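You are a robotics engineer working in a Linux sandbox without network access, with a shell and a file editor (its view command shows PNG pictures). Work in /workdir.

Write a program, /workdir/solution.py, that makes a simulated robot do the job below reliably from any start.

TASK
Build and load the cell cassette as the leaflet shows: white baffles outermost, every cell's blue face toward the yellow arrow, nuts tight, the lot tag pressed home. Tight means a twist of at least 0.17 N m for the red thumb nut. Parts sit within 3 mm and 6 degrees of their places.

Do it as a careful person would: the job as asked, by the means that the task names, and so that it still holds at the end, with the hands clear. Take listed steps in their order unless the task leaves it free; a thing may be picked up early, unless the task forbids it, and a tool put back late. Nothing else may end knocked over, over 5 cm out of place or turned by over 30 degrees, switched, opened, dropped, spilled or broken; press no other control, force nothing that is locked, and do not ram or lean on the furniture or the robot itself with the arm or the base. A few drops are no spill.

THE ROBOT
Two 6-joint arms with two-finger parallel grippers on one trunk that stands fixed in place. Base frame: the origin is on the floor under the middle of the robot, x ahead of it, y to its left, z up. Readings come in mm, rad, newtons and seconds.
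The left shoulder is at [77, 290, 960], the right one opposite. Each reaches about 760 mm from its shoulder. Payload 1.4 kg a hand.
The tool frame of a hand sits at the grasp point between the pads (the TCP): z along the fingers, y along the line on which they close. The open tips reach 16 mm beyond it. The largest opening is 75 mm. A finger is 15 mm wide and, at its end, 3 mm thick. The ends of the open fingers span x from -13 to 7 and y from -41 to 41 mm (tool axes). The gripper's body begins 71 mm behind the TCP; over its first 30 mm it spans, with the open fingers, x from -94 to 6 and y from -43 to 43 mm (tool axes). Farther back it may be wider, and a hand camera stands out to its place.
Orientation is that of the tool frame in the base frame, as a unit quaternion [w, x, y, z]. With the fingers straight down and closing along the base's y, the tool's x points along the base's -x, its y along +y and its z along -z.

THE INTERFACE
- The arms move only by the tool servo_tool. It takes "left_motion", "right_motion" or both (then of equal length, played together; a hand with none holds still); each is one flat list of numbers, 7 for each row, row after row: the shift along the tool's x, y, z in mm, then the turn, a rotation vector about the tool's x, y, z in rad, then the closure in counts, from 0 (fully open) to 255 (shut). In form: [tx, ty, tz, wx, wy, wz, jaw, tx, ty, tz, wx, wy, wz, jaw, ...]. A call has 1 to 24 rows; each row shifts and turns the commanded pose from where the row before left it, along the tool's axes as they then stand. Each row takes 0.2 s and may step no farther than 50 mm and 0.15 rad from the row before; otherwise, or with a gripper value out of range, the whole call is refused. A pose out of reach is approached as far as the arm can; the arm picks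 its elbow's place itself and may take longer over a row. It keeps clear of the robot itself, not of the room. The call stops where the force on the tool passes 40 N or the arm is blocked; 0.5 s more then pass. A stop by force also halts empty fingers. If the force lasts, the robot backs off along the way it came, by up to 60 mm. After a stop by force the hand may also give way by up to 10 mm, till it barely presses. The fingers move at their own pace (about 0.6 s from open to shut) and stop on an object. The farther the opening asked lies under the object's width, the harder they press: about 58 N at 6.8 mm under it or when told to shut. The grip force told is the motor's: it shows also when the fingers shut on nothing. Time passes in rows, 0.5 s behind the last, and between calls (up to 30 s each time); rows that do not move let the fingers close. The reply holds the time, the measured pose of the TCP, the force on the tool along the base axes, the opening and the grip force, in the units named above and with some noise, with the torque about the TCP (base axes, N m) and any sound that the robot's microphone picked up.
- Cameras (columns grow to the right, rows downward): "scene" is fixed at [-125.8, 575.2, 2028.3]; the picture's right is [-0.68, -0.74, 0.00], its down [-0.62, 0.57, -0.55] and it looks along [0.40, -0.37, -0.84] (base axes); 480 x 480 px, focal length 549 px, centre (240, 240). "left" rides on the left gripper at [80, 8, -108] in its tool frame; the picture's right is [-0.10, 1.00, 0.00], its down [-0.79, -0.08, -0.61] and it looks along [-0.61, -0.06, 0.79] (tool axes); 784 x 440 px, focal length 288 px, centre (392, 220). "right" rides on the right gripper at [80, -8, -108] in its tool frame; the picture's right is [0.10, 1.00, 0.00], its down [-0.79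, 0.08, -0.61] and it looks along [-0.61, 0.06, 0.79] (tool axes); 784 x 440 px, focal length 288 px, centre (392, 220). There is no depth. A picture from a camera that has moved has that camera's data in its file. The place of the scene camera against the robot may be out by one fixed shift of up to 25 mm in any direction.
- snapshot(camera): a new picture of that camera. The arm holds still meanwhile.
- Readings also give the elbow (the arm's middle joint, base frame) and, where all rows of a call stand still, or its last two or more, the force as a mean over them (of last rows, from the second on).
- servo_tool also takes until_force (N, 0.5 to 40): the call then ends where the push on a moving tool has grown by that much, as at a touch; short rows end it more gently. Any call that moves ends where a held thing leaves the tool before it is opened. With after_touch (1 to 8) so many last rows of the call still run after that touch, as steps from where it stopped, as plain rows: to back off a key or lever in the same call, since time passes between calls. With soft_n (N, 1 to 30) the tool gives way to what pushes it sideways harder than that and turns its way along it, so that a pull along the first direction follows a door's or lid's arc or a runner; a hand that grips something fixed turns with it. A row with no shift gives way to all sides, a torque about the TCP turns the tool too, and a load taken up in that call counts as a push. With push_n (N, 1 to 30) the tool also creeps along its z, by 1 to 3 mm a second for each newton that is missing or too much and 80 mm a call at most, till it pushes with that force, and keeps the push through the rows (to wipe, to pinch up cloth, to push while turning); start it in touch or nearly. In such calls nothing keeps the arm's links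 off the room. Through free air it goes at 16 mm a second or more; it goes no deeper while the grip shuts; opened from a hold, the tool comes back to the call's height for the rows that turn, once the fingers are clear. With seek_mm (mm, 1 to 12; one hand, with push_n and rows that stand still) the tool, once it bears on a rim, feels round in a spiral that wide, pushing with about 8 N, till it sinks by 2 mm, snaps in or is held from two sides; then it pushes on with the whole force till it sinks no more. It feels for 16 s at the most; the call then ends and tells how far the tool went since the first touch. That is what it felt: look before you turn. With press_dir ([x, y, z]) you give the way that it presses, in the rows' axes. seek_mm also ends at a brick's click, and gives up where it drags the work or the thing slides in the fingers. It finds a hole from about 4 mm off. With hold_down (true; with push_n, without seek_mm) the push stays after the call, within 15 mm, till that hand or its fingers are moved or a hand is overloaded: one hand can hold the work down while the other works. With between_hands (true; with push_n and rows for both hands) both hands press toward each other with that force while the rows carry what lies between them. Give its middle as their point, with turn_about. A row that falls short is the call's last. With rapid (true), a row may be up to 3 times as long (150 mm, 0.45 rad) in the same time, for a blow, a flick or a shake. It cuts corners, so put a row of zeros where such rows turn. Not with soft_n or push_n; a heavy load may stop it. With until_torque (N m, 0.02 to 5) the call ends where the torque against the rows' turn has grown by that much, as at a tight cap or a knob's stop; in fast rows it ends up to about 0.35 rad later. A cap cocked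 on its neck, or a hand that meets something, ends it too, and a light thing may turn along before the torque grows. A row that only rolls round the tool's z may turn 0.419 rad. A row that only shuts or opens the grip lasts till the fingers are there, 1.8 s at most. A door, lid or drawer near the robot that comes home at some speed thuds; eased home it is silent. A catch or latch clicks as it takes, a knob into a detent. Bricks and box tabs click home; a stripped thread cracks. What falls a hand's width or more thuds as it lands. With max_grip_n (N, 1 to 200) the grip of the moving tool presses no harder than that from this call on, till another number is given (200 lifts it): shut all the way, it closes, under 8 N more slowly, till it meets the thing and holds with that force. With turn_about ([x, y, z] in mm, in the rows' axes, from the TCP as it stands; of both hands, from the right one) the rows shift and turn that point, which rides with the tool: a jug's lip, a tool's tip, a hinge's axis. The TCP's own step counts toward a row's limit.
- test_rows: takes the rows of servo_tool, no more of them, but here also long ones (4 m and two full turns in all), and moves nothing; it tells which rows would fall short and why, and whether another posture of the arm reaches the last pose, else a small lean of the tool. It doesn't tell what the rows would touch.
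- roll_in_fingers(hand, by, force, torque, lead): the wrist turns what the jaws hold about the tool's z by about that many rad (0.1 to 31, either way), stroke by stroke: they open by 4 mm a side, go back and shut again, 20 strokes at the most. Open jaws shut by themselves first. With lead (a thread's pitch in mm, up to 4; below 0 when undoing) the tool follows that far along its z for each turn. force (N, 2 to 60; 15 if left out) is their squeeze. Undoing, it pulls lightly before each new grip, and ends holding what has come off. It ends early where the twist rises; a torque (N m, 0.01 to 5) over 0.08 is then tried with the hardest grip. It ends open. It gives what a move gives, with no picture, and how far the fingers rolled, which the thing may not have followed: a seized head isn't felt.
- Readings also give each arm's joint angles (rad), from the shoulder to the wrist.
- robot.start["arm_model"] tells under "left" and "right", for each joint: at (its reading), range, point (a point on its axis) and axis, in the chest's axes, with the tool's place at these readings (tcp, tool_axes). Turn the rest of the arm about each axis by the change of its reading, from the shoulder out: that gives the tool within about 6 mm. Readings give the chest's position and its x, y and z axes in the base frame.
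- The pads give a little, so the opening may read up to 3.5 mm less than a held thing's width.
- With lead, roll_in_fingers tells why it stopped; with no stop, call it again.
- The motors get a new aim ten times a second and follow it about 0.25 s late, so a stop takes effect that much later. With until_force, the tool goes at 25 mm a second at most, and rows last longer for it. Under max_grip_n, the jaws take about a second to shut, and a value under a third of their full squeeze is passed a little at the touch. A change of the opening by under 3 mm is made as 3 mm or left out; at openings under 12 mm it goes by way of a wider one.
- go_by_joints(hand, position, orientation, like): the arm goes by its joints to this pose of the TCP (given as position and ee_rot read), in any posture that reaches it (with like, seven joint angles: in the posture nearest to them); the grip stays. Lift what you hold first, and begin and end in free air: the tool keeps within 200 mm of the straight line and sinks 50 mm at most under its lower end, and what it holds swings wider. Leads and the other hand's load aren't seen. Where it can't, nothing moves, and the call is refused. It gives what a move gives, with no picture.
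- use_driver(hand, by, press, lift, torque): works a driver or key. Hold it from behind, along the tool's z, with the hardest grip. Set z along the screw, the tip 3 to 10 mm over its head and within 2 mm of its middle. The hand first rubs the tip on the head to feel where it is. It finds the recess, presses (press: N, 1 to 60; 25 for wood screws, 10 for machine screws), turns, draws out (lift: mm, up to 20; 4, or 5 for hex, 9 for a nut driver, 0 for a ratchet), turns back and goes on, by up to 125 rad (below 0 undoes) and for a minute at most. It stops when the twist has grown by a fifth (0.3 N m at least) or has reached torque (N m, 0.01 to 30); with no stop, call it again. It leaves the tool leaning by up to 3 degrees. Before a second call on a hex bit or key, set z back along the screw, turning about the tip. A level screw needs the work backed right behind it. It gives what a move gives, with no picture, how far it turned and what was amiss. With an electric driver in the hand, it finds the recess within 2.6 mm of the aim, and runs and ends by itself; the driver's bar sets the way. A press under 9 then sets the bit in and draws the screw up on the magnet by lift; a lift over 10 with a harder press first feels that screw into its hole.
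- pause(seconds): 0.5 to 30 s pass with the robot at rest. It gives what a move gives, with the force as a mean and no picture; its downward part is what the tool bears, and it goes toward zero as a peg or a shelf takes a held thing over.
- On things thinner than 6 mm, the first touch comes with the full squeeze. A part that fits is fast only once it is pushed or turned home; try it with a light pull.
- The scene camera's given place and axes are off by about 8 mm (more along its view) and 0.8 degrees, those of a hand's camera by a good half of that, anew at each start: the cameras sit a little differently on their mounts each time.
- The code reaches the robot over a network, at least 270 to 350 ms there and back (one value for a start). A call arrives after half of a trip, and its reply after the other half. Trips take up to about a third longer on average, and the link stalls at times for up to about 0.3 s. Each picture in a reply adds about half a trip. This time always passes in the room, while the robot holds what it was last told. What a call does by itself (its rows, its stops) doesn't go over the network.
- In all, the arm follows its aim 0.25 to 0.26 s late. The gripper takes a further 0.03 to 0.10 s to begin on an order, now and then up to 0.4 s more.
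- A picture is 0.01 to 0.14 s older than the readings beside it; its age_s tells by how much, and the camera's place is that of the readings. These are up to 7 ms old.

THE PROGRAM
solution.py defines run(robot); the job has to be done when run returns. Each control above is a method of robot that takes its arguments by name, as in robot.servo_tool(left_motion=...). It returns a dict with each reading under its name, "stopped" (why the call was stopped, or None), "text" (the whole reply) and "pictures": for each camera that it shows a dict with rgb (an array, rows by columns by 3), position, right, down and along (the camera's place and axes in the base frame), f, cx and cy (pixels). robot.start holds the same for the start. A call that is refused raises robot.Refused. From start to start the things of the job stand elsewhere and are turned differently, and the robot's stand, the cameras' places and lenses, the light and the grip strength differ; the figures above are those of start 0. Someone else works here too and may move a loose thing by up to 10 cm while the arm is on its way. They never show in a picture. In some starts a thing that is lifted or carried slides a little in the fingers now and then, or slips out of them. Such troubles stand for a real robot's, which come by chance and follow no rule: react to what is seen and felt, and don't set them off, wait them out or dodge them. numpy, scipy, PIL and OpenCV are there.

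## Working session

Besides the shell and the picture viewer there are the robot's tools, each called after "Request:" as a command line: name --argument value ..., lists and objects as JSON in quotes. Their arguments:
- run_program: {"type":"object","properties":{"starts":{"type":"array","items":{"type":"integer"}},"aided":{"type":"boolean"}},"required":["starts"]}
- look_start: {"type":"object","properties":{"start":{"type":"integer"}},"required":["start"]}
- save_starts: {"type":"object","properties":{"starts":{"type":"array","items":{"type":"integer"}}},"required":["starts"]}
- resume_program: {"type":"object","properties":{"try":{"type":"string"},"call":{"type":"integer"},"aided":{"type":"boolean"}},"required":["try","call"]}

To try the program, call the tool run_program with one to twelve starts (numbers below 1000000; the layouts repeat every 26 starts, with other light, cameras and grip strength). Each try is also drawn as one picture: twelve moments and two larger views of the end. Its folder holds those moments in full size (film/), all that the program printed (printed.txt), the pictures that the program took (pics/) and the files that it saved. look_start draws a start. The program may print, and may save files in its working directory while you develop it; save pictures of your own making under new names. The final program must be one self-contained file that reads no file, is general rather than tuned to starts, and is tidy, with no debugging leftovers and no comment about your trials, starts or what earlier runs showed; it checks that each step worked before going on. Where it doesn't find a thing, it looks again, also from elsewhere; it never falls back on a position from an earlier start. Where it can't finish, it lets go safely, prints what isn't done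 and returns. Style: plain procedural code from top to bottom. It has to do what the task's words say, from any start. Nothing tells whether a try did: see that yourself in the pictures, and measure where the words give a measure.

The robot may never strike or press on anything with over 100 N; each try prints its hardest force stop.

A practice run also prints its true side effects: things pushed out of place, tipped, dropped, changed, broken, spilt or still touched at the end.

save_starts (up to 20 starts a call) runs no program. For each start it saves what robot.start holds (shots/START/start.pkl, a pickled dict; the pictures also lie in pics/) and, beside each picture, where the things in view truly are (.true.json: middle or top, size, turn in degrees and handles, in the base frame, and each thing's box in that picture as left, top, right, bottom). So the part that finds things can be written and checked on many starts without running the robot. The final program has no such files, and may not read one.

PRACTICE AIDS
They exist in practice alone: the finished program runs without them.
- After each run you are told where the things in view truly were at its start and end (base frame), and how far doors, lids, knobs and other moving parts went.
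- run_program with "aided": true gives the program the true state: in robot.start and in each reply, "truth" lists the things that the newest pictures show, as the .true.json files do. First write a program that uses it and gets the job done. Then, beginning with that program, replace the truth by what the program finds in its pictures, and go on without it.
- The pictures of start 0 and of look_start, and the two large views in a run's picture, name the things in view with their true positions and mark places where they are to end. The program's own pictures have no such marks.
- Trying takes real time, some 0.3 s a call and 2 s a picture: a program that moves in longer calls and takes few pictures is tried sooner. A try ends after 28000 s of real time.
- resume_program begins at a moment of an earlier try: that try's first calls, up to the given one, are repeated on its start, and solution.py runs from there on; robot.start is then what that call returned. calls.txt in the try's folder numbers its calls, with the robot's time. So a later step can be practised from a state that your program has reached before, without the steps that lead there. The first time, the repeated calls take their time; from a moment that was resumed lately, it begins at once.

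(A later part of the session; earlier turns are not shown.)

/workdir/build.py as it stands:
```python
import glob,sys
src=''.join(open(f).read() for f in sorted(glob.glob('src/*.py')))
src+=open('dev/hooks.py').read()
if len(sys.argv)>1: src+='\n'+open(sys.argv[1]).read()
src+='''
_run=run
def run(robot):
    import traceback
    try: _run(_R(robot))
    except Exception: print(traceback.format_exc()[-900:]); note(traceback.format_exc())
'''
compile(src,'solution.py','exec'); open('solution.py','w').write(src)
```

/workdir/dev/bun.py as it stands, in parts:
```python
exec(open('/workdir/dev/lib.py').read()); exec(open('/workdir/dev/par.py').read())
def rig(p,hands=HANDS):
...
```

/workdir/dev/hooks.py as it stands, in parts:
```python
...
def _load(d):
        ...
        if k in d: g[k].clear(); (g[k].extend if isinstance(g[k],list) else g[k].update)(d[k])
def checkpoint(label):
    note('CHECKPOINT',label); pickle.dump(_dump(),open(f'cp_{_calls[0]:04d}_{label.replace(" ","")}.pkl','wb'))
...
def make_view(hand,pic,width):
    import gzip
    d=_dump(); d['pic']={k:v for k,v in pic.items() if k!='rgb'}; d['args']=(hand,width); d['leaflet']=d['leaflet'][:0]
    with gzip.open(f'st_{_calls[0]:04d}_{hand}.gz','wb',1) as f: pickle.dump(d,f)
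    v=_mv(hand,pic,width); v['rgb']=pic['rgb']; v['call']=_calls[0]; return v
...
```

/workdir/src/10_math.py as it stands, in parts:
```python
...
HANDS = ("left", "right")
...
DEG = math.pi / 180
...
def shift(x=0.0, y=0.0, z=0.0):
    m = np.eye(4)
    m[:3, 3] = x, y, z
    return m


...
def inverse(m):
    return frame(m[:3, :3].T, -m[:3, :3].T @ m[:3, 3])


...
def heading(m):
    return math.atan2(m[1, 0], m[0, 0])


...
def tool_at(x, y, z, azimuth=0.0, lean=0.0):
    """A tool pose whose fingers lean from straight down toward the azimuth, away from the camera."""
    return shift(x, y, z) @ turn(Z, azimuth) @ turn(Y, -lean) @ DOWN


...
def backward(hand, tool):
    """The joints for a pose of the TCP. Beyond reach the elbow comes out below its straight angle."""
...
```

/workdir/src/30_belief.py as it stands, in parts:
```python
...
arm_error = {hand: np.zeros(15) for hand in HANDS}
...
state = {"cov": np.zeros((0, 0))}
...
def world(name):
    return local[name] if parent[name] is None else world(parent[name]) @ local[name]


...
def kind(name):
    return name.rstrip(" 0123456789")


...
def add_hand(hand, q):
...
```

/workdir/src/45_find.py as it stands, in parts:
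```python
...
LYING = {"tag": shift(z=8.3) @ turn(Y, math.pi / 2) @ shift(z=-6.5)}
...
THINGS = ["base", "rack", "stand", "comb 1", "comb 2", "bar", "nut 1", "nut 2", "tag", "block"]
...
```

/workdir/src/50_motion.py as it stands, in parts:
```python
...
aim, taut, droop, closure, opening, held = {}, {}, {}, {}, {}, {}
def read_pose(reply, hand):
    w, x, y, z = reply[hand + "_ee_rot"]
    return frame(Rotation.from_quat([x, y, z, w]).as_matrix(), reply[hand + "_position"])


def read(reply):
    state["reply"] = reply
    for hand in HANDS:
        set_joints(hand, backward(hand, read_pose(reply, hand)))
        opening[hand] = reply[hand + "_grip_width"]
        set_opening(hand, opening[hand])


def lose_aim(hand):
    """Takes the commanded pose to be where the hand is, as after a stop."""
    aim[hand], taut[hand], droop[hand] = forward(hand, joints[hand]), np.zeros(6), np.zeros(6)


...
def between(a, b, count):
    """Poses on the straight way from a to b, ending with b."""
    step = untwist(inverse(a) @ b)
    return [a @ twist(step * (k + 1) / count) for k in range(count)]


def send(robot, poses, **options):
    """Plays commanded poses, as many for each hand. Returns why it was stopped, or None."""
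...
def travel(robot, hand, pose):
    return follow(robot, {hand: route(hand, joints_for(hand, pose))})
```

```bash
cd /workdir && du -sh runs/013_start0 && grep -E "rest|settle|vis|tight|stopped|TEXT" runs/013_start0/log.txt | cut -d' ' -f3- | head -36; cat > dev/st.py <<'E'
import glob,pickle,gzip,sys,time,os,json
_src=''.join(open(f).read() for f in sorted(glob.glob('/workdir/src/*.py')))
exec(compile(_src,'src','exec'))
_h=open('/workdir/dev/hooks.py').read()
exec(_h[_h.index('_DICTS'):_h.index('def checkpoint')]); exec(open('/workdir/dev/lib.py').read().split('\n',2)[2])
def cp(run,label):
    _load(pickle.load(open(sorted(glob.glob(f'/workdir/runs/{run}/cp_*_{label}.pkl'))[-1],'rb')))
def st(run,call):
    f=glob.glob(f'/workdir/runs/{run}/st_{call:04d}_*.gz')[0]; d=pickle.load(gzip.open(f)); _load(d); h,w=d['args']
    pic=dict(d['pic']); off=int(open(f'/workdir/runs/{run}/offset').read()) if os.path.exists(f'/workdir/runs/{run}/offset') else 0
    pic['rgb']=cv2.imread(f'/workdir/runs/{run}/pics/{call+off:03d}_{h}.png')[...,::-1].copy(); v=make_view(h,pic,w); v['rgb']=pic['rgb']; return v
def where(n):
    m=world(n)@inverse(LYING.get(kind(n),np.eye(4))); return (*m[:2,3].round().astype(int).tolist(),round(heading(m)/DEG))
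E
cat > t9.py <<'E'
exec(open('dev/st.py').read())
for k in range(4):
    cp(f'013_start{k}','survey'); print({n:where(n) for n in THINGS}); L=np.array(leaflet); print(len(L),L.min(0),L.max(0),[(arm_error[h][:9]/DEG).round(1) for h in HANDS])
E
python3 t9.py
```

```text
22M	runs/013_start0
rest [0. 0. 0. 0. 0. 0.] [-0.88 -0.16  1.02 -1.01 -1.45  1.7 ]
rest [ 0.19 -0.52 -0.38 -1.38 -1.84  2.51] [-0.71 -0.29  1.07 -0.95 -1.13  1.92]
rest [ 0.37 -0.73 -0.26 -1.38 -1.84  2.51] [-0.55 -0.31  1.11 -0.95 -0.97  2.14]
settle 0 0 [ 0.04 -0.22  2.09 -5.48  5.08  0.92]
settle 0 1 [ 1.06 -1.78  1.09  5.74  5.84  3.73]
settle 0 2 [-1.42  2.58  0.4  -5.23  0.89 -1.23]
vis 0.9 [-9.07  1.18  3.1  -1.24  1.76 -5.19]
settle 1 0 [ 2.52  0.16 -1.85  3.62  3.53  2.32]
settle 1 1 [ 0.64  1.26  1.52 -9.13  7.27  1.81]
settle 1 2 [-0.31 -2.36  0.51  0.79  1.43  7.49]
vis 0.48 [-0.71 -0.49  1.69  1.01  2.22  2.71]
settle 2 0 [ -0.91   1.07  -0.61   5.26  -1.46 -12.09]
settle 2 1 [-0.72 -0.44 -0.69  5.35 -3.99  2.81]
settle 2 2 [-0.73 -0.49 -0.83  0.98 -4.46 -4.16]
vis 0.88 [-0.   -0.99  1.35  3.57  3.24 -0.5 ]
settle 3 0 [ 4.84  3.92  2.78 -7.86 10.61  0.52]
settle 3 1 [-2.4  -1.56 -0.68 -2.43 -1.75 -2.55]
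settle 3 2 [-1.77 -1.18 -0.35  1.12 -7.25  0.69]
vis 0.89 [-2.1  -0.25  0.61 -0.43 -1.73  0.7 ]
settle 4 0 [ 1.12  0.12  0.37  1.06 -2.79  5.46]
settle 4 1 [ 1.35  0.53 -0.08 -0.38  1.6   1.53]
settle 4 2 [0.95 0.2  0.4  1.58 1.77 0.89]
vis 0.87 [-0.66  1.57  2.3  -0.45  0.64 -3.7 ]
settle 5 0 [-1.91  0.31  0.41 -4.85 -1.27 -6.84]
settle 5 1 [-0.36 -3.03 -0.49  3.9  -2.77  3.25]
settle 5 2 [-0.89  0.47 -1.04  4.32 -6.97  1.03]
vis 0.89 [-2.16  0.24  0.42  1.14 -0.29 -1.05]
settle 6 0 [-1.85  0.12  0.69 -3.36 -3.35 -2.62]
settle 6 1 [ 1.62 -0.89 -0.24 -1.43 -1.08 -1.14]
settle 6 2 [ 3.43  2.61  0.9  -3.58  9.27  5.31]
vis 0.91 [ 0.4   0.69  2.02 -0.95  3.79 -0.52]
settle 7 0 [-1.67 -1.4  -1.04  0.67 -6.35 -0.  ]
settle 7 1 [-2.54  0.09 -1.19  1.01 -6.11 -0.21]
settle 7 2 [ 1.26 -1.13  0.99  3.64  0.05 -3.31]
vis 0.72 [-0.66 -1.39  0.94  3.98  1.01  0.58]
settle 8 0 [  3.26   3.45   1.57 -12.03  11.96   1.05]
{'base': (439, 31, -96), 'rack': (478, -262, -179), 'stand': (421, 375, 88), 'comb 1': (380, 260, 8), 'comb 2': (490, 477, -168), 'bar': (241, -33, 92), 'nut 1': (278, -348, -163), 'nut 2': (256, -251, 141), 'tag': (530, 241, -104), 'block': (297, 345, 90)}
8799 [ 586.95 -423.07] [859.97 449.98] [array([ 1.8,  0.2,  3.4,  2.8, -0.1,  5.9,  0.2,  0. ,  0.1]), array([ 2.6, -2.5,  4.1,  0.6,  2.7, -1.6,  3.5, -0.1,  0.1])]
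{'base': (453, -48, -88), 'rack': (479, -300, 7), 'stand': (482, 287, -85), 'comb 1': (426, 142, 3), 'comb 2': (460, 196, -3), 'bar': (300, -50, -92), 'nut 1': (314, -214, 39), 'nut 2': (333, -362, -73), 'tag': (554, 400, -142), 'block': (333, 263, -180)}
5882 [ 608.7  -407.84] [859.81 448.16] [array([ 0.4,  0.9,  0.6,  1.1,  0.8, -2.2,  0.4,  0. ,  0. ]), array([ 0.2,  0.5,  2.2,  0.3, -0.2, -0.9,  0.9,  0. ,  0.1])]
{'base': (449, 51, 96), 'rack': (481, -244, 3), 'stand': (489, 384, 94), 'comb 1': (464, 299, -1), 'comb 2': (505, 242, -172), 'bar': (304, 130, -92), 'nut 1': (279, -102, 29), 'nut 2': (334, -177, 16), 'tag': (305, 304, 139), 'block': (344, 371, 90)}
4668 [ 635.52 -362.98] [859.86 449.56] [array([ 3.3, -0.1,  2.2,  1.6,  2.4,  3.2,  1. , -0.1, -0.1]), array([ 1.2,  0.1,  1.2,  0.8, -0.2,  2.1,  0.3,  0. , -0. ])]
{'base': (462, 28, -83), 'rack': (512, -245, 169), 'stand': (632, 424, 85), 'comb 1': (581, 319, 2), 'comb 2': (513, 259, -2), 'bar': (324, 327, 91), 'nut 1': (355, -232, 131), 'nut 2': (338, -291, 26), 'tag': (351, 295, -6), 'block': (401, 395, 176)}
5187 [ 657.01 -449.46] [859.94 375.69] [array([ 3.3,  0.5,  0.3,  0.8, -0.9,  0.2,  0.8,  0. ,  0. ]), array([-2.7,  0.2, -2.6,  0.2, -1.6, -4.5,  0.7,  0.1,  0.1])]
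```

```bash
cd /workdir && cat t4.py | head -40; cat > t10.py <<'E'
import pickle,numpy as np
np.set_printoptions(precision=1,suppress=True,linewidth=200)
L=pickle.load(open('runs/011_start0/log.pkl','rb'))
S=[l for l in L if l[0]=='stair'][:51]
q0=S[0][1][-1]
for l in S[4::1][:34]: print(round((l[1][-1]-q0)[0]*1e3),(l[2]-q0)*1e3,(l[3]-q0)*1e3)
E
python3 t10.py
```

```text
from fitgeo import *
from scipy.optimize import least_squares
exec(open('exp/base.py').read())
L,Cs,Ms,p=pickle.load(open('g2.pkl','rb'))
h='left'
Tr=[T(q2R(s['read'][h+'_ee_rot']),s['read'][h+'_position']) for s in L]
mounts=[inv(t)@camT(s) for t,s in zip(Tr,L)]
Mn=mounts[0]; print(Mn); print(np.array([np.r_[m[:3,3],np.degrees(Rot.from_matrix(Mn[:3,:3].T@m[:3,:3]).as_rotvec())] for m in mounts]).std(0))
Mn=T(Rot.from_matrix([m[:3,:3] for m in mounts]).mean().as_matrix(),np.mean([m[:3,3] for m in mounts],0)); print(Mn.round(4).tolist())
Q=[]
for s in L:
    t=camT(s)@inv(Mn); Q.append(ik(h,t[:3,3],t[:3,:3])[0])
Q=np.array(Q)
for s,C,q in zip(L,Cs,Q):
    t=C@inv(Mn); t0=camT(s)@inv(Mn); qt=ik(h,t[:3,3],t[:3,:3])[0]
    print(q,'dq',np.degrees(qt-q).round(1),'dp',(t-t0)[:3,3].round(1),'dr',np.degrees(Rot.from_matrix(t[:3,:3]@t0[:3,:3].T).as_rotvec()).round(1),'lag',np.degrees(q-joints(s['read'],h)).round(2))
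def res(x,mode):
    out=[]
    for C,q in zip(Cs,Q):
        dq=x[:6].copy()
        if mode>=1:
            a2=np.sin(q[1]);a3=np.sin(q[1]+q[2]-.24)
            dq[1]+=x[12]*a2+x[13]*a3; dq[2]+=x[14]*a3
        pp,R=fk(h,q+dq); E=inv(C)@T(R,pp)@Mn@expm(x[6:12])
        if mode>=2: E=inv(C)@expm(x[15:21])@T(R,pp)@Mn@expm(x[6:12])
        out.append(np.r_[E[:3,3],Rot.from_matrix(E[:3,:3]).as_rotvec()*200])
    return np.r_[np.ravel(out),x[6:9]/20,x[9:12]*20,x[12:15]*5,x[15:18]/20,x[18:]*5]
for mode in(0,1,2):
    r=least_squares(res,np.zeros(21),args=(mode,)); x=r.x
    print(mode,np.degrees(x[:6]),x[6:9],np.degrees(x[9:15]),x[15:18],np.degrees(x[18:])); print(r.fun[:6*len(Cs)].reshape(-1,6).std(0))
print(r.fun[:6*len(Cs)].reshape(-1,6))
12 [ 8.6  0.1  7.5 10.5  5.8  7.3] [ 9.9 -2.2 10.4  7.3  5.5  7.4]
15 [ 9.7  2.  13.2  7.4  6.2  8.8] [ 9.9  1.8 12.4  9.3  7.5  9.4]
18 [11.6  4.3 14.4  8.7  6.6  9.1] [10.9  4.8 14.4  9.3  7.5  9.4]
21 [14.7  8.3 20.1 12.1  8.6 15.3] [14.9  8.8 19.4 12.3  8.5 16.4]
24 [18.  10.1 24.3 14.7 16.3 16.1] [17.9  9.8 24.4 14.3 15.5 16.4]
27 [20.5 13.2 26.3 14.3 16.8 17.1] [19.9 13.8 24.4 16.3 15.5 16.4]
30 [22.8 16.6 30.  18.4 19.7 24.1] [23.9 16.8 29.4 17.3 19.5 22.4]
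27 [23.4 18.5 29.3 28.2 22.8 23.4] [23.9 16.8 29.4 28.3 21.5 22.4]
24 [21.2 17.7 30.9 24.5 21.6 23.2] [21.9 16.8 31.4 24.3 21.5 22.4]
21 [18.6 15.6 33.  21.  20.1 20.4] [17.9 16.8 29.4 24.3 21.5 22.4]
18 [18.8 17.  28.1 21.1 22.3 21.9] [17.9 16.8 28.4 21.3 21.5 22.4]
15 [17.7 15.8 27.  20.  20.4 16.7] [16.9 16.8 26.4 21.3 19.5 16.4]
12 [16.2 17.3 22.1 18.4 20.4 16.6] [16.9 15.8 24.4 16.3 19.5 16.4]
9 [14.5 15.4 20.  14.9 19.  14.3] [14.9 15.8 19.4 16.3 17.5 16.4]
6 [ 9.4 15.3 14.  12.8 12.   9.6] [ 9.9 13.8 14.4 12.3 10.5  9.4]
3 [ 7.  11.9 16.9  4.6  9.   8.8] [ 5.9 13.8 12.4  7.3  8.5  9.4]
0 [ 5.5 12.9  2.3  8.2  7.9  2.4] [ 5.9 13.8  2.4  7.3  7.5  3.4]
-3 [ 1.6 12.3  0.9  4.5  5.4  2.4] [ 0.9 11.8  0.4  5.3  5.5  2.4]
-6 [-2.3 11.3 -3.9  3.4  1.3  2.7] [-3.1  8.8  0.4  0.3  0.5  0.4]
-9 [-3.1  5.7 -3.6 -3.1  0.7 -5.4] [-3.1  4.8 -1.6 -4.7  0.5 -4.6]
-12 [-6.3 -0.7 -0.7 -8.  -2.9 -6.6] [-6.1 -0.2 -1.6 -6.7 -3.5 -6.6]
-15 [-11.1  -5.1  -6.6 -11.3 -12.4 -13. ] [-10.1  -3.2  -8.6 -10.7 -11.5 -11.6]
-18 [-10.6  -4.7 -10.  -11.3  -8.1 -11.6] [-11.1  -3.2 -10.6 -10.7 -10.5 -11.6]
-21 [-12.1  -7.1 -16.5 -11.8  -8.4 -11.8] [-13.1  -9.2 -13.6 -13.7 -10.5 -13.6]
-24 [-19.2 -12.7 -16.7 -18.3 -20.3 -21.7] [-18.1 -12.2 -15.6 -18.7 -18.5 -20.6]
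-27 [-20.8 -14.6 -24.6 -21.5 -19.1 -22.7] [-20.1 -14.2 -24.6 -20.7 -18.5 -22.6]
-30 [-26.6 -15.8 -23.6 -24.4 -26.  -23. ] [-25.1 -16.2 -24.6 -24.7 -24.5 -24.6]
-27 [-24.3 -15.  -23.9 -25.9 -22.3 -21.7] [-25.1 -16.2 -24.6 -25.7 -22.5 -22.6]
-24 [-22.1 -14.8 -24.8 -25.8 -23.5 -21.3] [-22.1 -16.2 -24.6 -25.7 -24.5 -22.6]
-21 [-23.1 -14.5 -24.7 -24.1 -24.9 -21.8] [-22.1 -14.2 -24.6 -24.7 -24.5 -22.6]
-18 [-20.3 -14.8 -21.4 -22.4 -24.  -20.9] [-20.1 -14.2 -20.6 -20.7 -24.5 -20.6]
-15 [-20.  -13.7 -17.1 -21.3 -25.1 -21.8] [-20.1 -14.2 -15.6 -20.7 -24.5 -20.6]
-12 [-16.8 -14.5 -13.9 -13.1 -17.  -17.3] [-17.1 -14.2 -13.6 -11.7 -15.5 -15.6]
-9 [-14.7 -13.  -12.3 -11.4 -16.1 -15. ] [-15.1 -14.2 -11.6 -11.7 -15.5 -15.6]
```

```bash
cd /workdir && cat > exp/e7.py <<'E'
def run(robot):
    for hand in HANDS:
        add_hand(hand, backward(hand, read_pose(robot.start, hand))); lose_aim(hand); closure[hand]=0.
    read(robot.start); h='left'; L=[]
    travel(robot,h,tool_at(420,110,900,0,25*DEG))
    def go(tag,poses):
        send(robot,{h:poses}); r=state['reply']; L.append((tag,aim[h],read_pose(r,h),np.array(r[h+'_joint angles'])[[0,1,3,4,5,6]],r['time_s'],r[h+'_ft_force']))
    for i in range(8): go('zero1',[aim[h]])
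    for i in range(5): go('zero6',[aim[h]]*6)
    A=aim[h]
    for i in range(8): go('updown',between(A,shift(z=30)@A,2)+between(shift(z=30)@A,A,4)); go('updown+',[A]*3)
    for i in range(8): go('updownslow',between(A,shift(z=30)@A,2)+between(shift(z=30)@A,A,15)); go('updownslow+',[A]*3)
    for i in range(30): go('z',[shift(z=-.5)@aim[h]]*3)
    for i in range(40): go('y',[shift(y=.5)@aim[h]]*3)
    for i in range(40): go('x',[shift(x=-.5)@aim[h]]*3)
    pickle.dump(L,open('log.pkl','wb'))
E
python3 build.py exp/e7.py
```

```text
(no output)
```

Request:
run_program --starts '[0]'

```text
start 0: the program ran to its end; ended at 259 s after 156 calls; force stops 0; side effects: none; picture: runs/014_start0/film.png
truly, at the start (base frame, mm): cassette base middle [483.0, 70.0, 790.0], turned -96.0 degrees; end plate middle [465.0, 427.0, 781.0], turned -92.0 degrees; side comb middle [423.0, 285.0, 747.0], turned 8.0 degrees; end plate middle [463.0, 373.0, 781.0], turned -92.0 degrees; side comb middle [532.0, 502.0, 747.0], turned -168.0 degrees; baffle plate middle [587.0, -232.0, 780.0], turned -89.0 degrees; half-cut solar cell middle [433.0, -236.0, 780.0], turned -89.0 degrees; half-cut solar cell middle [455.0, -235.0, 780.0], turned -89.0 degrees; half-cut solar cell middle [477.0, -235.0, 780.0], turned -89.0 degrees; half-cut solar cell middle [499.0, -234.0, 780.0], turned -89.0 degrees; half-cut solar cell middle [521.0, -234.0, 780.0], turned -89.0 degrees; half-cut solar cell middle [543.0, -233.0, 780.0], turned -89.0 degrees; half-cut solar cell middle [565.0, -233.0, 780.0], turned -89.0 degrees; baffle plate middle [609.0, -232.0, 780.0], turned -89.0 degrees; locking bar middle [285.0, -7.0, 745.0], turned -87.0 degrees; red thumb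 nut middle [323.0, -318.0, 747.0], turned -87.0 degrees
truly, at the end (base frame, mm): cassette base middle [483.0, 70.0, 790.0], turned -96.0 degrees; end plate middle [465.0, 427.0, 781.0], turned -92.0 degrees; side comb middle [423.0, 285.0, 747.0], turned 8.0 degrees; end plate middle [463.0, 373.0, 781.0], turned -92.0 degrees; side comb middle [532.0, 502.0, 747.0], turned -168.0 degrees; baffle plate middle [587.0, -232.0, 780.0], turned -89.0 degrees; half-cut solar cell middle [433.0, -236.0, 780.0], turned -89.0 degrees; half-cut solar cell middle [455.0, -235.0, 780.0], turned -89.0 degrees; half-cut solar cell middle [477.0, -235.0, 780.0], turned -89.0 degrees; half-cut solar cell middle [499.0, -234.0, 780.0], turned -89.0 degrees; half-cut solar cell middle [521.0, -234.0, 780.0], turned -89.0 degrees; half-cut solar cell middle [543.0, -233.0, 780.0], turned -89.0 degrees; half-cut solar cell middle [565.0, -233.0, 780.0], turned -89.0 degrees; baffle plate middle [609.0, -232.0, 780.0], turned -89.0 degrees; locking bar middle [285.0, -7.0, 745.0], turned -87.0 degrees; red thumb nut middle [323.0, -318.0, 747.0], turned -87.0 degrees
```

```bash
cd /workdir && cat > t10.py <<'E'
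exec(open('dev/st.py').read())
np.set_printoptions(precision=1)
L=pickle.load(open(sorted(glob.glob('runs/*_start0/log.pkl'))[-1],'rb')); A0=L[0][1]; q0=backward('left',A0)
for i,(tag,A,P,q,t,F) in enumerate(L):
    if i<8 and i%2 or tag=='updownslow' or (len(tag)==1 and i%40>17): continue
    print(tag[-7:],(A-A0)[:3,3],(P-A0)[:3,3],((backward('left',A)-q0)*1e3).round().astype(int),((q-q0)*1e3).round().astype(int))
E
python3 t10.py | sed 's/  */ /g'
```

```text
zero1 [0. 0. 0.] [-0.3 -3.8 4.9] [0 0 0 0 0 0] [ 5 -7 -9 9 -7 8]
zero1 [0. 0. 0.] [-0.4 -3.7 4.8] [0 0 0 0 0 0] [ 5 -7 -9 8 -7 8]
zero1 [0. 0. 0.] [-0.4 -3.5 4.6] [0 0 0 0 0 0] [ 5 -7 -9 8 -7 8]
zero1 [0. 0. 0.] [-0.4 -3.4 4.5] [0 0 0 0 0 0] [ 3 -7 -9 8 -7 8]
zero6 [0. 0. 0.] [-0.2 -3. 4.1] [0 0 0 0 0 0] [ 3 -7 -9 8 -7 8]
zero6 [0. 0. 0.] [-0.2 -2.9 4. ] [0 0 0 0 0 0] [ 3 -7 -7 8 -7 8]
zero6 [0. 0. 0.] [-0.2 -2.9 3.9] [0 0 0 0 0 0] [ 3 -7 -7 8 -7 8]
zero6 [0. 0. 0.] [-0.3 -2.8 3.8] [0 0 0 0 0 0] [ 3 -7 -7 8 -7 8]
zero6 [0. 0. 0.] [-0.3 -2.7 3.7] [0 0 0 0 0 0] [ 3 -7 -7 8 -7 8]
updown [0. 0. 0.] [-0.2 -2.5 4.4] [0 0 0 0 0 0] [ 3 -10 -4 4 -7 7]
updown+ [0. 0. 0.] [-0.3 -2.5 4.3] [0 0 0 0 0 0] [ 3 -10 -4 6 -7 7]
updown [0. 0. 0.] [ 0.5 -3.3 6.6] [0 0 0 0 0 0] [ 3 -12 -9 8 -7 7]
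updown+ [0. 0. 0.] [ 0.4 -3.2 6.4] [0 0 0 0 0 0] [ 3 -12 -9 8 -7 7]
updown [0. 0. 0.] [-0.2 -3. 6.1] [0 0 0 0 0 0] [ 3 -12 -9 9 -7 7]
updown+ [0. 0. 0.] [-0.2 -2.8 6. ] [0 0 0 0 0 0] [ 3 -12 -7 9 -7 7]
updown [0. 0. 0.] [ 0. -2.5 6.1] [0 0 0 0 0 0] [ 3 -12 -7 8 -7 5]
updown+ [0. 0. 0.] [-0.1 -2.5 6. ] [0 0 0 0 0 0] [ 3 -12 -7 8 -7 5]
updown [0. 0. 0.] [ 0.7 -2.8 6.8] [0 0 0 0 0 0] [ 1 -12 -11 8 -7 5]
updown+ [0. 0. 0.] [ 0.2 -2.6 5.6] [0 0 0 0 0 0] [ 1 -12 -5 6 -7 5]
updown [0. 0. 0.] [ 0.2 -2.9 5.5] [0 0 0 0 0 0] [ 3 -12 -5 4 -6 5]
updown+ [0. 0. 0.] [ 0.2 -2.6 5.4] [0 0 0 0 0 0] [ 1 -12 -5 4 -6 5]
updown [0. 0. 0.] [ 0.6 -2.5 6.5] [0 0 0 0 0 0] [ 1 -12 -9 8 -7 5]
updown+ [0. 0. 0.] [ 0.5 -2.4 6.3] [0 0 0 0 0 0] [ 1 -12 -9 8 -6 5]
updown [0. 0. 0.] [ 0.1 -2. 5.9] [0 0 0 0 0 0] [ 1 -12 -5 8 -6 5]
updown+ [0. 0. 0.] [ 0. -2. 5.8] [0 0 0 0 0 0] [ 1 -12 -5 8 -6 5]
wnslow+ [0. 0. 0.] [ 0.5 -2.5 6.5] [0 0 0 0 0 0] [ 1 -12 -9 9 -6 5]
wnslow+ [0. 0. 0.] [ 0.8 -2. 7.1] [0 0 0 0 0 0] [ 1 -12 -11 11 -6 5]
wnslow+ [0. 0. 0.] [ 1. -1.8 7.5] [0 0 0 0 0 0] [ 0 -12 -12 11 -6 3]
wnslow+ [0. 0. 0.] [ 1.1 -1.5 7.5] [0 0 0 0 0 0] [ 0 -12 -12 13 -6 3]
wnslow+ [0. 0. 0.] [ 1.2 -1.2 7.6] [0 0 0 0 0 0] [ -2 -12 -12 13 -6 1]
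wnslow+ [0. 0. 0.] [ 1.2 -0.1 7.7] [0 0 0 0 0 0] [ -4 -12 -12 15 -6 -2]
wnslow+ [0. 0. 0.] [2.1 0.2 8.1] [0 0 0 0 0 0] [ -4 -14 -14 13 -6 -2]
wnslow+ [0. 0. 0.] [2.1 0.5 8.5] [0 0 0 0 0 0] [ -6 -14 -14 16 -6 -4]
z [ 0. 0. -0.5] [2.1 0.6 8.4] [ 0 1 1 -2 0 0] [ -6 -14 -14 16 -6 -4]
z [ 0. 0. -1.] [2.3 0.6 8.1] [ 0 1 3 -4 0 0] [ -6 -14 -14 13 -6 -4]
z [ 0. 0. -1.5] [2.5 0.5 7.1] [ 0 2 4 -6 0 0] [ -6 -12 -11 9 -6 -4]
z [ 0. 0. -2.] [2.5 0.6 7. ] [ 0 2 5 -7 0 0] [ -6 -12 -11 9 -6 -4]
z [ 0. 0. -2.5] [2.5 0.7 6.3] [ 0 3 6 -9 0 0] [ -6 -12 -9 6 -6 -4]
z [ 0. 0. -3.] [2.4 0.8 6.2] [ 0 3 8 -11 0 0] [ -6 -12 -9 6 -6 -4]
z [ 0. 0. -3.5] [2.4 0.9 6.1] [ 0 4 9 -13 0 0] [ -7 -10 -7 4 -6 -4]
z [ 0. 0. -4.] [2.6 0.7 5.3] [ 0 5 10 -15 0 0] [ -7 -10 -5 1 -6 -4]
z [ 0. 0. -4.5] [3.2 0.6 4.3] [ 0 5 11 -17 0 0] [-7 -7 -5 -3 -6 -4]
z [ 0. 0. -5.] [3.2 0.7 4.2] [ 0 6 13 -19 0 0] [-7 -7 -5 -3 -6 -4]
z [ 0. 0. -5.5] [3.3 0.6 3.2] [ 0 6 14 -20 0 0] [-7 -5 -4 -5 -6 -4]
z [ 0. 0. -6.] [3.2 0.6 3.1] [ 0 7 15 -22 0 0] [-7 -5 -4 -5 -6 -4]
z [ 0. 0. -6.5] [2.2 1.1 1.1] [ 0 8 17 -24 0 0] [ -7 -5 3 -10 -6 -4]
y [ -0. 3. -15.] [ 2.5 3.3 -9.1] [ -7 13 45 -59 -2 -7] [-13 5 31 -48 -6 -9]
y [ -0. 3.5 -15. ] [ 3.3 4.9 -9.4] [ -8 12 46 -60 -3 -8] [-16 5 31 -48 -6 -12]
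y [ -0. 4. -15.] [ 3.3 5. -9.5] [ -9 11 48 -61 -3 -9] [-16 5 33 -48 -6 -12]
y [ -0. 4.5 -15. ] [ 3.3 5.6 -9.6] [-10 10 49 -61 -4 -10] [-16 5 33 -50 -6 -14]
y [ -0. 5. -15.] [ 3. 6.3 -9.8] [-11 9 50 -62 -4 -11] [-18 5 35 -50 -6 -14]
y [ -0. 5.5 -15. ] [ 3.1 7. -10.4] [-13 8 52 -63 -5 -12] [-20 5 36 -50 -6 -16]
y [ -0. 6. -15.] [ 3.1 7.1 -10.5] [-14 7 53 -63 -5 -13] [-20 5 36 -50 -6 -16]
y [ -0. 6.5 -15. ] [ 3.3 8. -11.1] [-15 6 54 -64 -5 -14] [-21 5 40 -53 -6 -18]
y [ -0. 7. -15.] [ 2.6 8.2 -11.6] [-16 6 56 -64 -6 -15] [-21 5 42 -52 -6 -18]
y [ -0. 7.5 -15. ] [ 2.6 9.1 -11.5] [-17 5 57 -65 -6 -16] [-23 5 42 -53 -6 -19]
y [ -0. 8. -15.] [ 2.8 9.7 -11.7] [-18 4 58 -66 -7 -18] [-25 5 42 -53 -6 -21]
y [ -0. 8.5 -15. ] [ 2. 10.4 -12.6] [-20 3 59 -66 -7 -19] [-25 4 47 -53 -6 -21]
y [ -0. 9. -15.] [ 2.2 11.4 -12.8] [-21 2 61 -67 -8 -20] [-27 4 47 -53 -7 -23]
y [ -0. 9.5 -15. ] [ 2.7 11.9 -12.8] [-22 1 62 -67 -8 -21] [-30 4 47 -55 -7 -25]
y [ -0. 10. -15.] [ 2.4 12.1 -13.1] [-23 0 63 -68 -8 -22] [-30 4 49 -55 -7 -25]
y [ -0. 10.5 -15. ] [ 2.8 13. -13.3] [-24 -1 64 -69 -9 -23] [-32 4 50 -57 -7 -28]
y [ -0. 11. -15.] [ 2.8 13.1 -13.3] [-25 -2 66 -69 -9 -24] [-32 4 50 -57 -7 -28]
y [ -0. 11.5 -15. ] [ 2.8 13.2 -13.4] [-27 -2 67 -70 -10 -25] [-32 4 50 -57 -7 -28]
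x [ -3. 20. -15.] [ -0.1 23.2 -16.1] [-43 -26 101 -83 -16 -41] [-53 -14 84 -71 -14 -47]
x [ -3.5 20. -15. ] [ -0.1 23.4 -16.2] [-42 -28 103 -83 -16 -40] [-53 -14 85 -71 -14 -47]
x [ -4. 20. -15.] [ -1.5 23.9 -16.3] [-42 -30 105 -84 -15 -40] [-53 -17 91 -73 -14 -47]
x [ -4.5 20. -15. ] [ -1.6 23.9 -16.3] [-41 -31 107 -84 -15 -39] [-53 -17 91 -73 -14 -47]
x [ -5. 20. -15.] [ -2.4 24.1 -16.2] [-41 -33 109 -84 -15 -39] [-51 -21 94 -73 -14 -47]
x [ -5.5 20. -15. ] [ -2.8 24. -16.6] [-40 -34 111 -85 -15 -38] [-51 -23 98 -74 -14 -47]
x [ -6. 20. -15.] [ -3.5 24.4 -16.7] [-39 -36 113 -85 -14 -37] [-51 -24 103 -74 -14 -46]
x [ -6.5 20. -15. ] [ -3.6 24.5 -16.7] [-39 -37 115 -86 -14 -37] [-51 -24 103 -74 -14 -46]
x [ -7. 20. -15.] [ -3.7 24.5 -16.7] [-38 -39 117 -86 -14 -36] [-51 -24 103 -76 -14 -46]
x [ -7.5 20. -15. ] [ -4.9 24.2 -16.1] [-37 -40 119 -87 -14 -36] [-49 -30 106 -74 -14 -46]
x [ -8. 20. -15.] [ -5.6 24.9 -16.3] [-37 -42 121 -87 -13 -35] [-49 -31 110 -76 -14 -46]
x [ -8.5 20. -15. ] [ -5.6 24.9 -16.3] [-36 -43 123 -87 -13 -34] [-49 -31 110 -76 -14 -46]
x [ -9. 20. -15.] [ -7.1 24.5 -16.2] [-36 -45 126 -88 -13 -34] [-48 -35 115 -76 -14 -46]
x [ -9.5 20. -15. ] [ -7.1 24.5 -16.2] [-35 -46 128 -88 -13 -33] [-48 -35 115 -76 -14 -46]
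x [-10. 20. -15.] [ -8.1 24.9 -16.4] [-34 -48 130 -89 -13 -33] [-48 -38 120 -78 -14 -46]
x [-10.5 20. -15. ] [ -8.1 25. -16.4] [-34 -50 132 -89 -12 -32] [-48 -38 120 -78 -14 -46]
x [-11. 20. -15.] [ -8.5 24.8 -16.6] [-33 -51 134 -89 -12 -31] [-46 -38 120 -78 -14 -44]
x [-11.5 20. -15. ] [ -9.6 25.1 -17. ] [-32 -53 136 -90 -12 -31] [-46 -44 127 -81 -13 -44]
```

```bash
cd /workdir && python3 t4.py 2>&1 | grep -E "dq|^[012] " | sed 's/lag.*//; s/  */ /g' | awk 'NR%3==1 || /^[012] /'
```

```text
[0.25 0.538 1.431 1.089 1.587 0.249] dq [-0.9 4.9 -6.9 7.6 -0.8 3.1] dp [-2.3 2. -0.2] dr [0.5 5.6 3.9] 
[ 0.282 0.619 1.701 0.678 1.454 -0.755] dq [-0.7 3.8 -5.9 7.7 -0.5 3.3] dp [-6.9 3.6 -1.9] dr [0.9 6. 3.9] 
[0.594 0.875 0.976 1.021 1.584 0.071] dq [-1.4 5. -8.4 9.1 -0.7 2.8] dp [-3.9 12. -3.8] dr [2. 5.4 4. ] 
[ 0.001 0.524 1.874 0.641 1.567 -0.005] dq [-0.1 4.5 -6.6 7.7 -0.8 3.8] dp [-1.1 -4.6 -0.3] dr [-1. 5.7 3.9] 
[-0.32 0.556 1.512 1.019 1.638 1.063] dq [ 0.7 5.8 -8. 8. -1. 4.6] dp [ 5.4 -8.2 -3.1] dr [-2.7 4.9 3.9] 
0 [-1.152 3.546 -7.295 9.007 -0.514 3.101] [-3.295 -4.638 6.788] [ 0.337 -0.225 0.011 0. 0. 0. ] [0. 0. 0.] [0. 0. 0.]
1 [-1.133 -1.759 -1.647 9.753 -0.554 3.094] [-2.897 -7.139 8.039] [ 0.335 -0.187 0.016 -2.712 7.585 -6.898] [0. 0. 0.] [0. 0. 0.]
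2 [-4.244 -3.435 1.598 6.403 -0.365 4.723] [-1.19 5.111 -2.765] [ 0.149 -0.009 0.064 0.408 2.68 -1.454] [ 4.55 5.38 -14.228] [-0.397 -0.418 -4.824]
```

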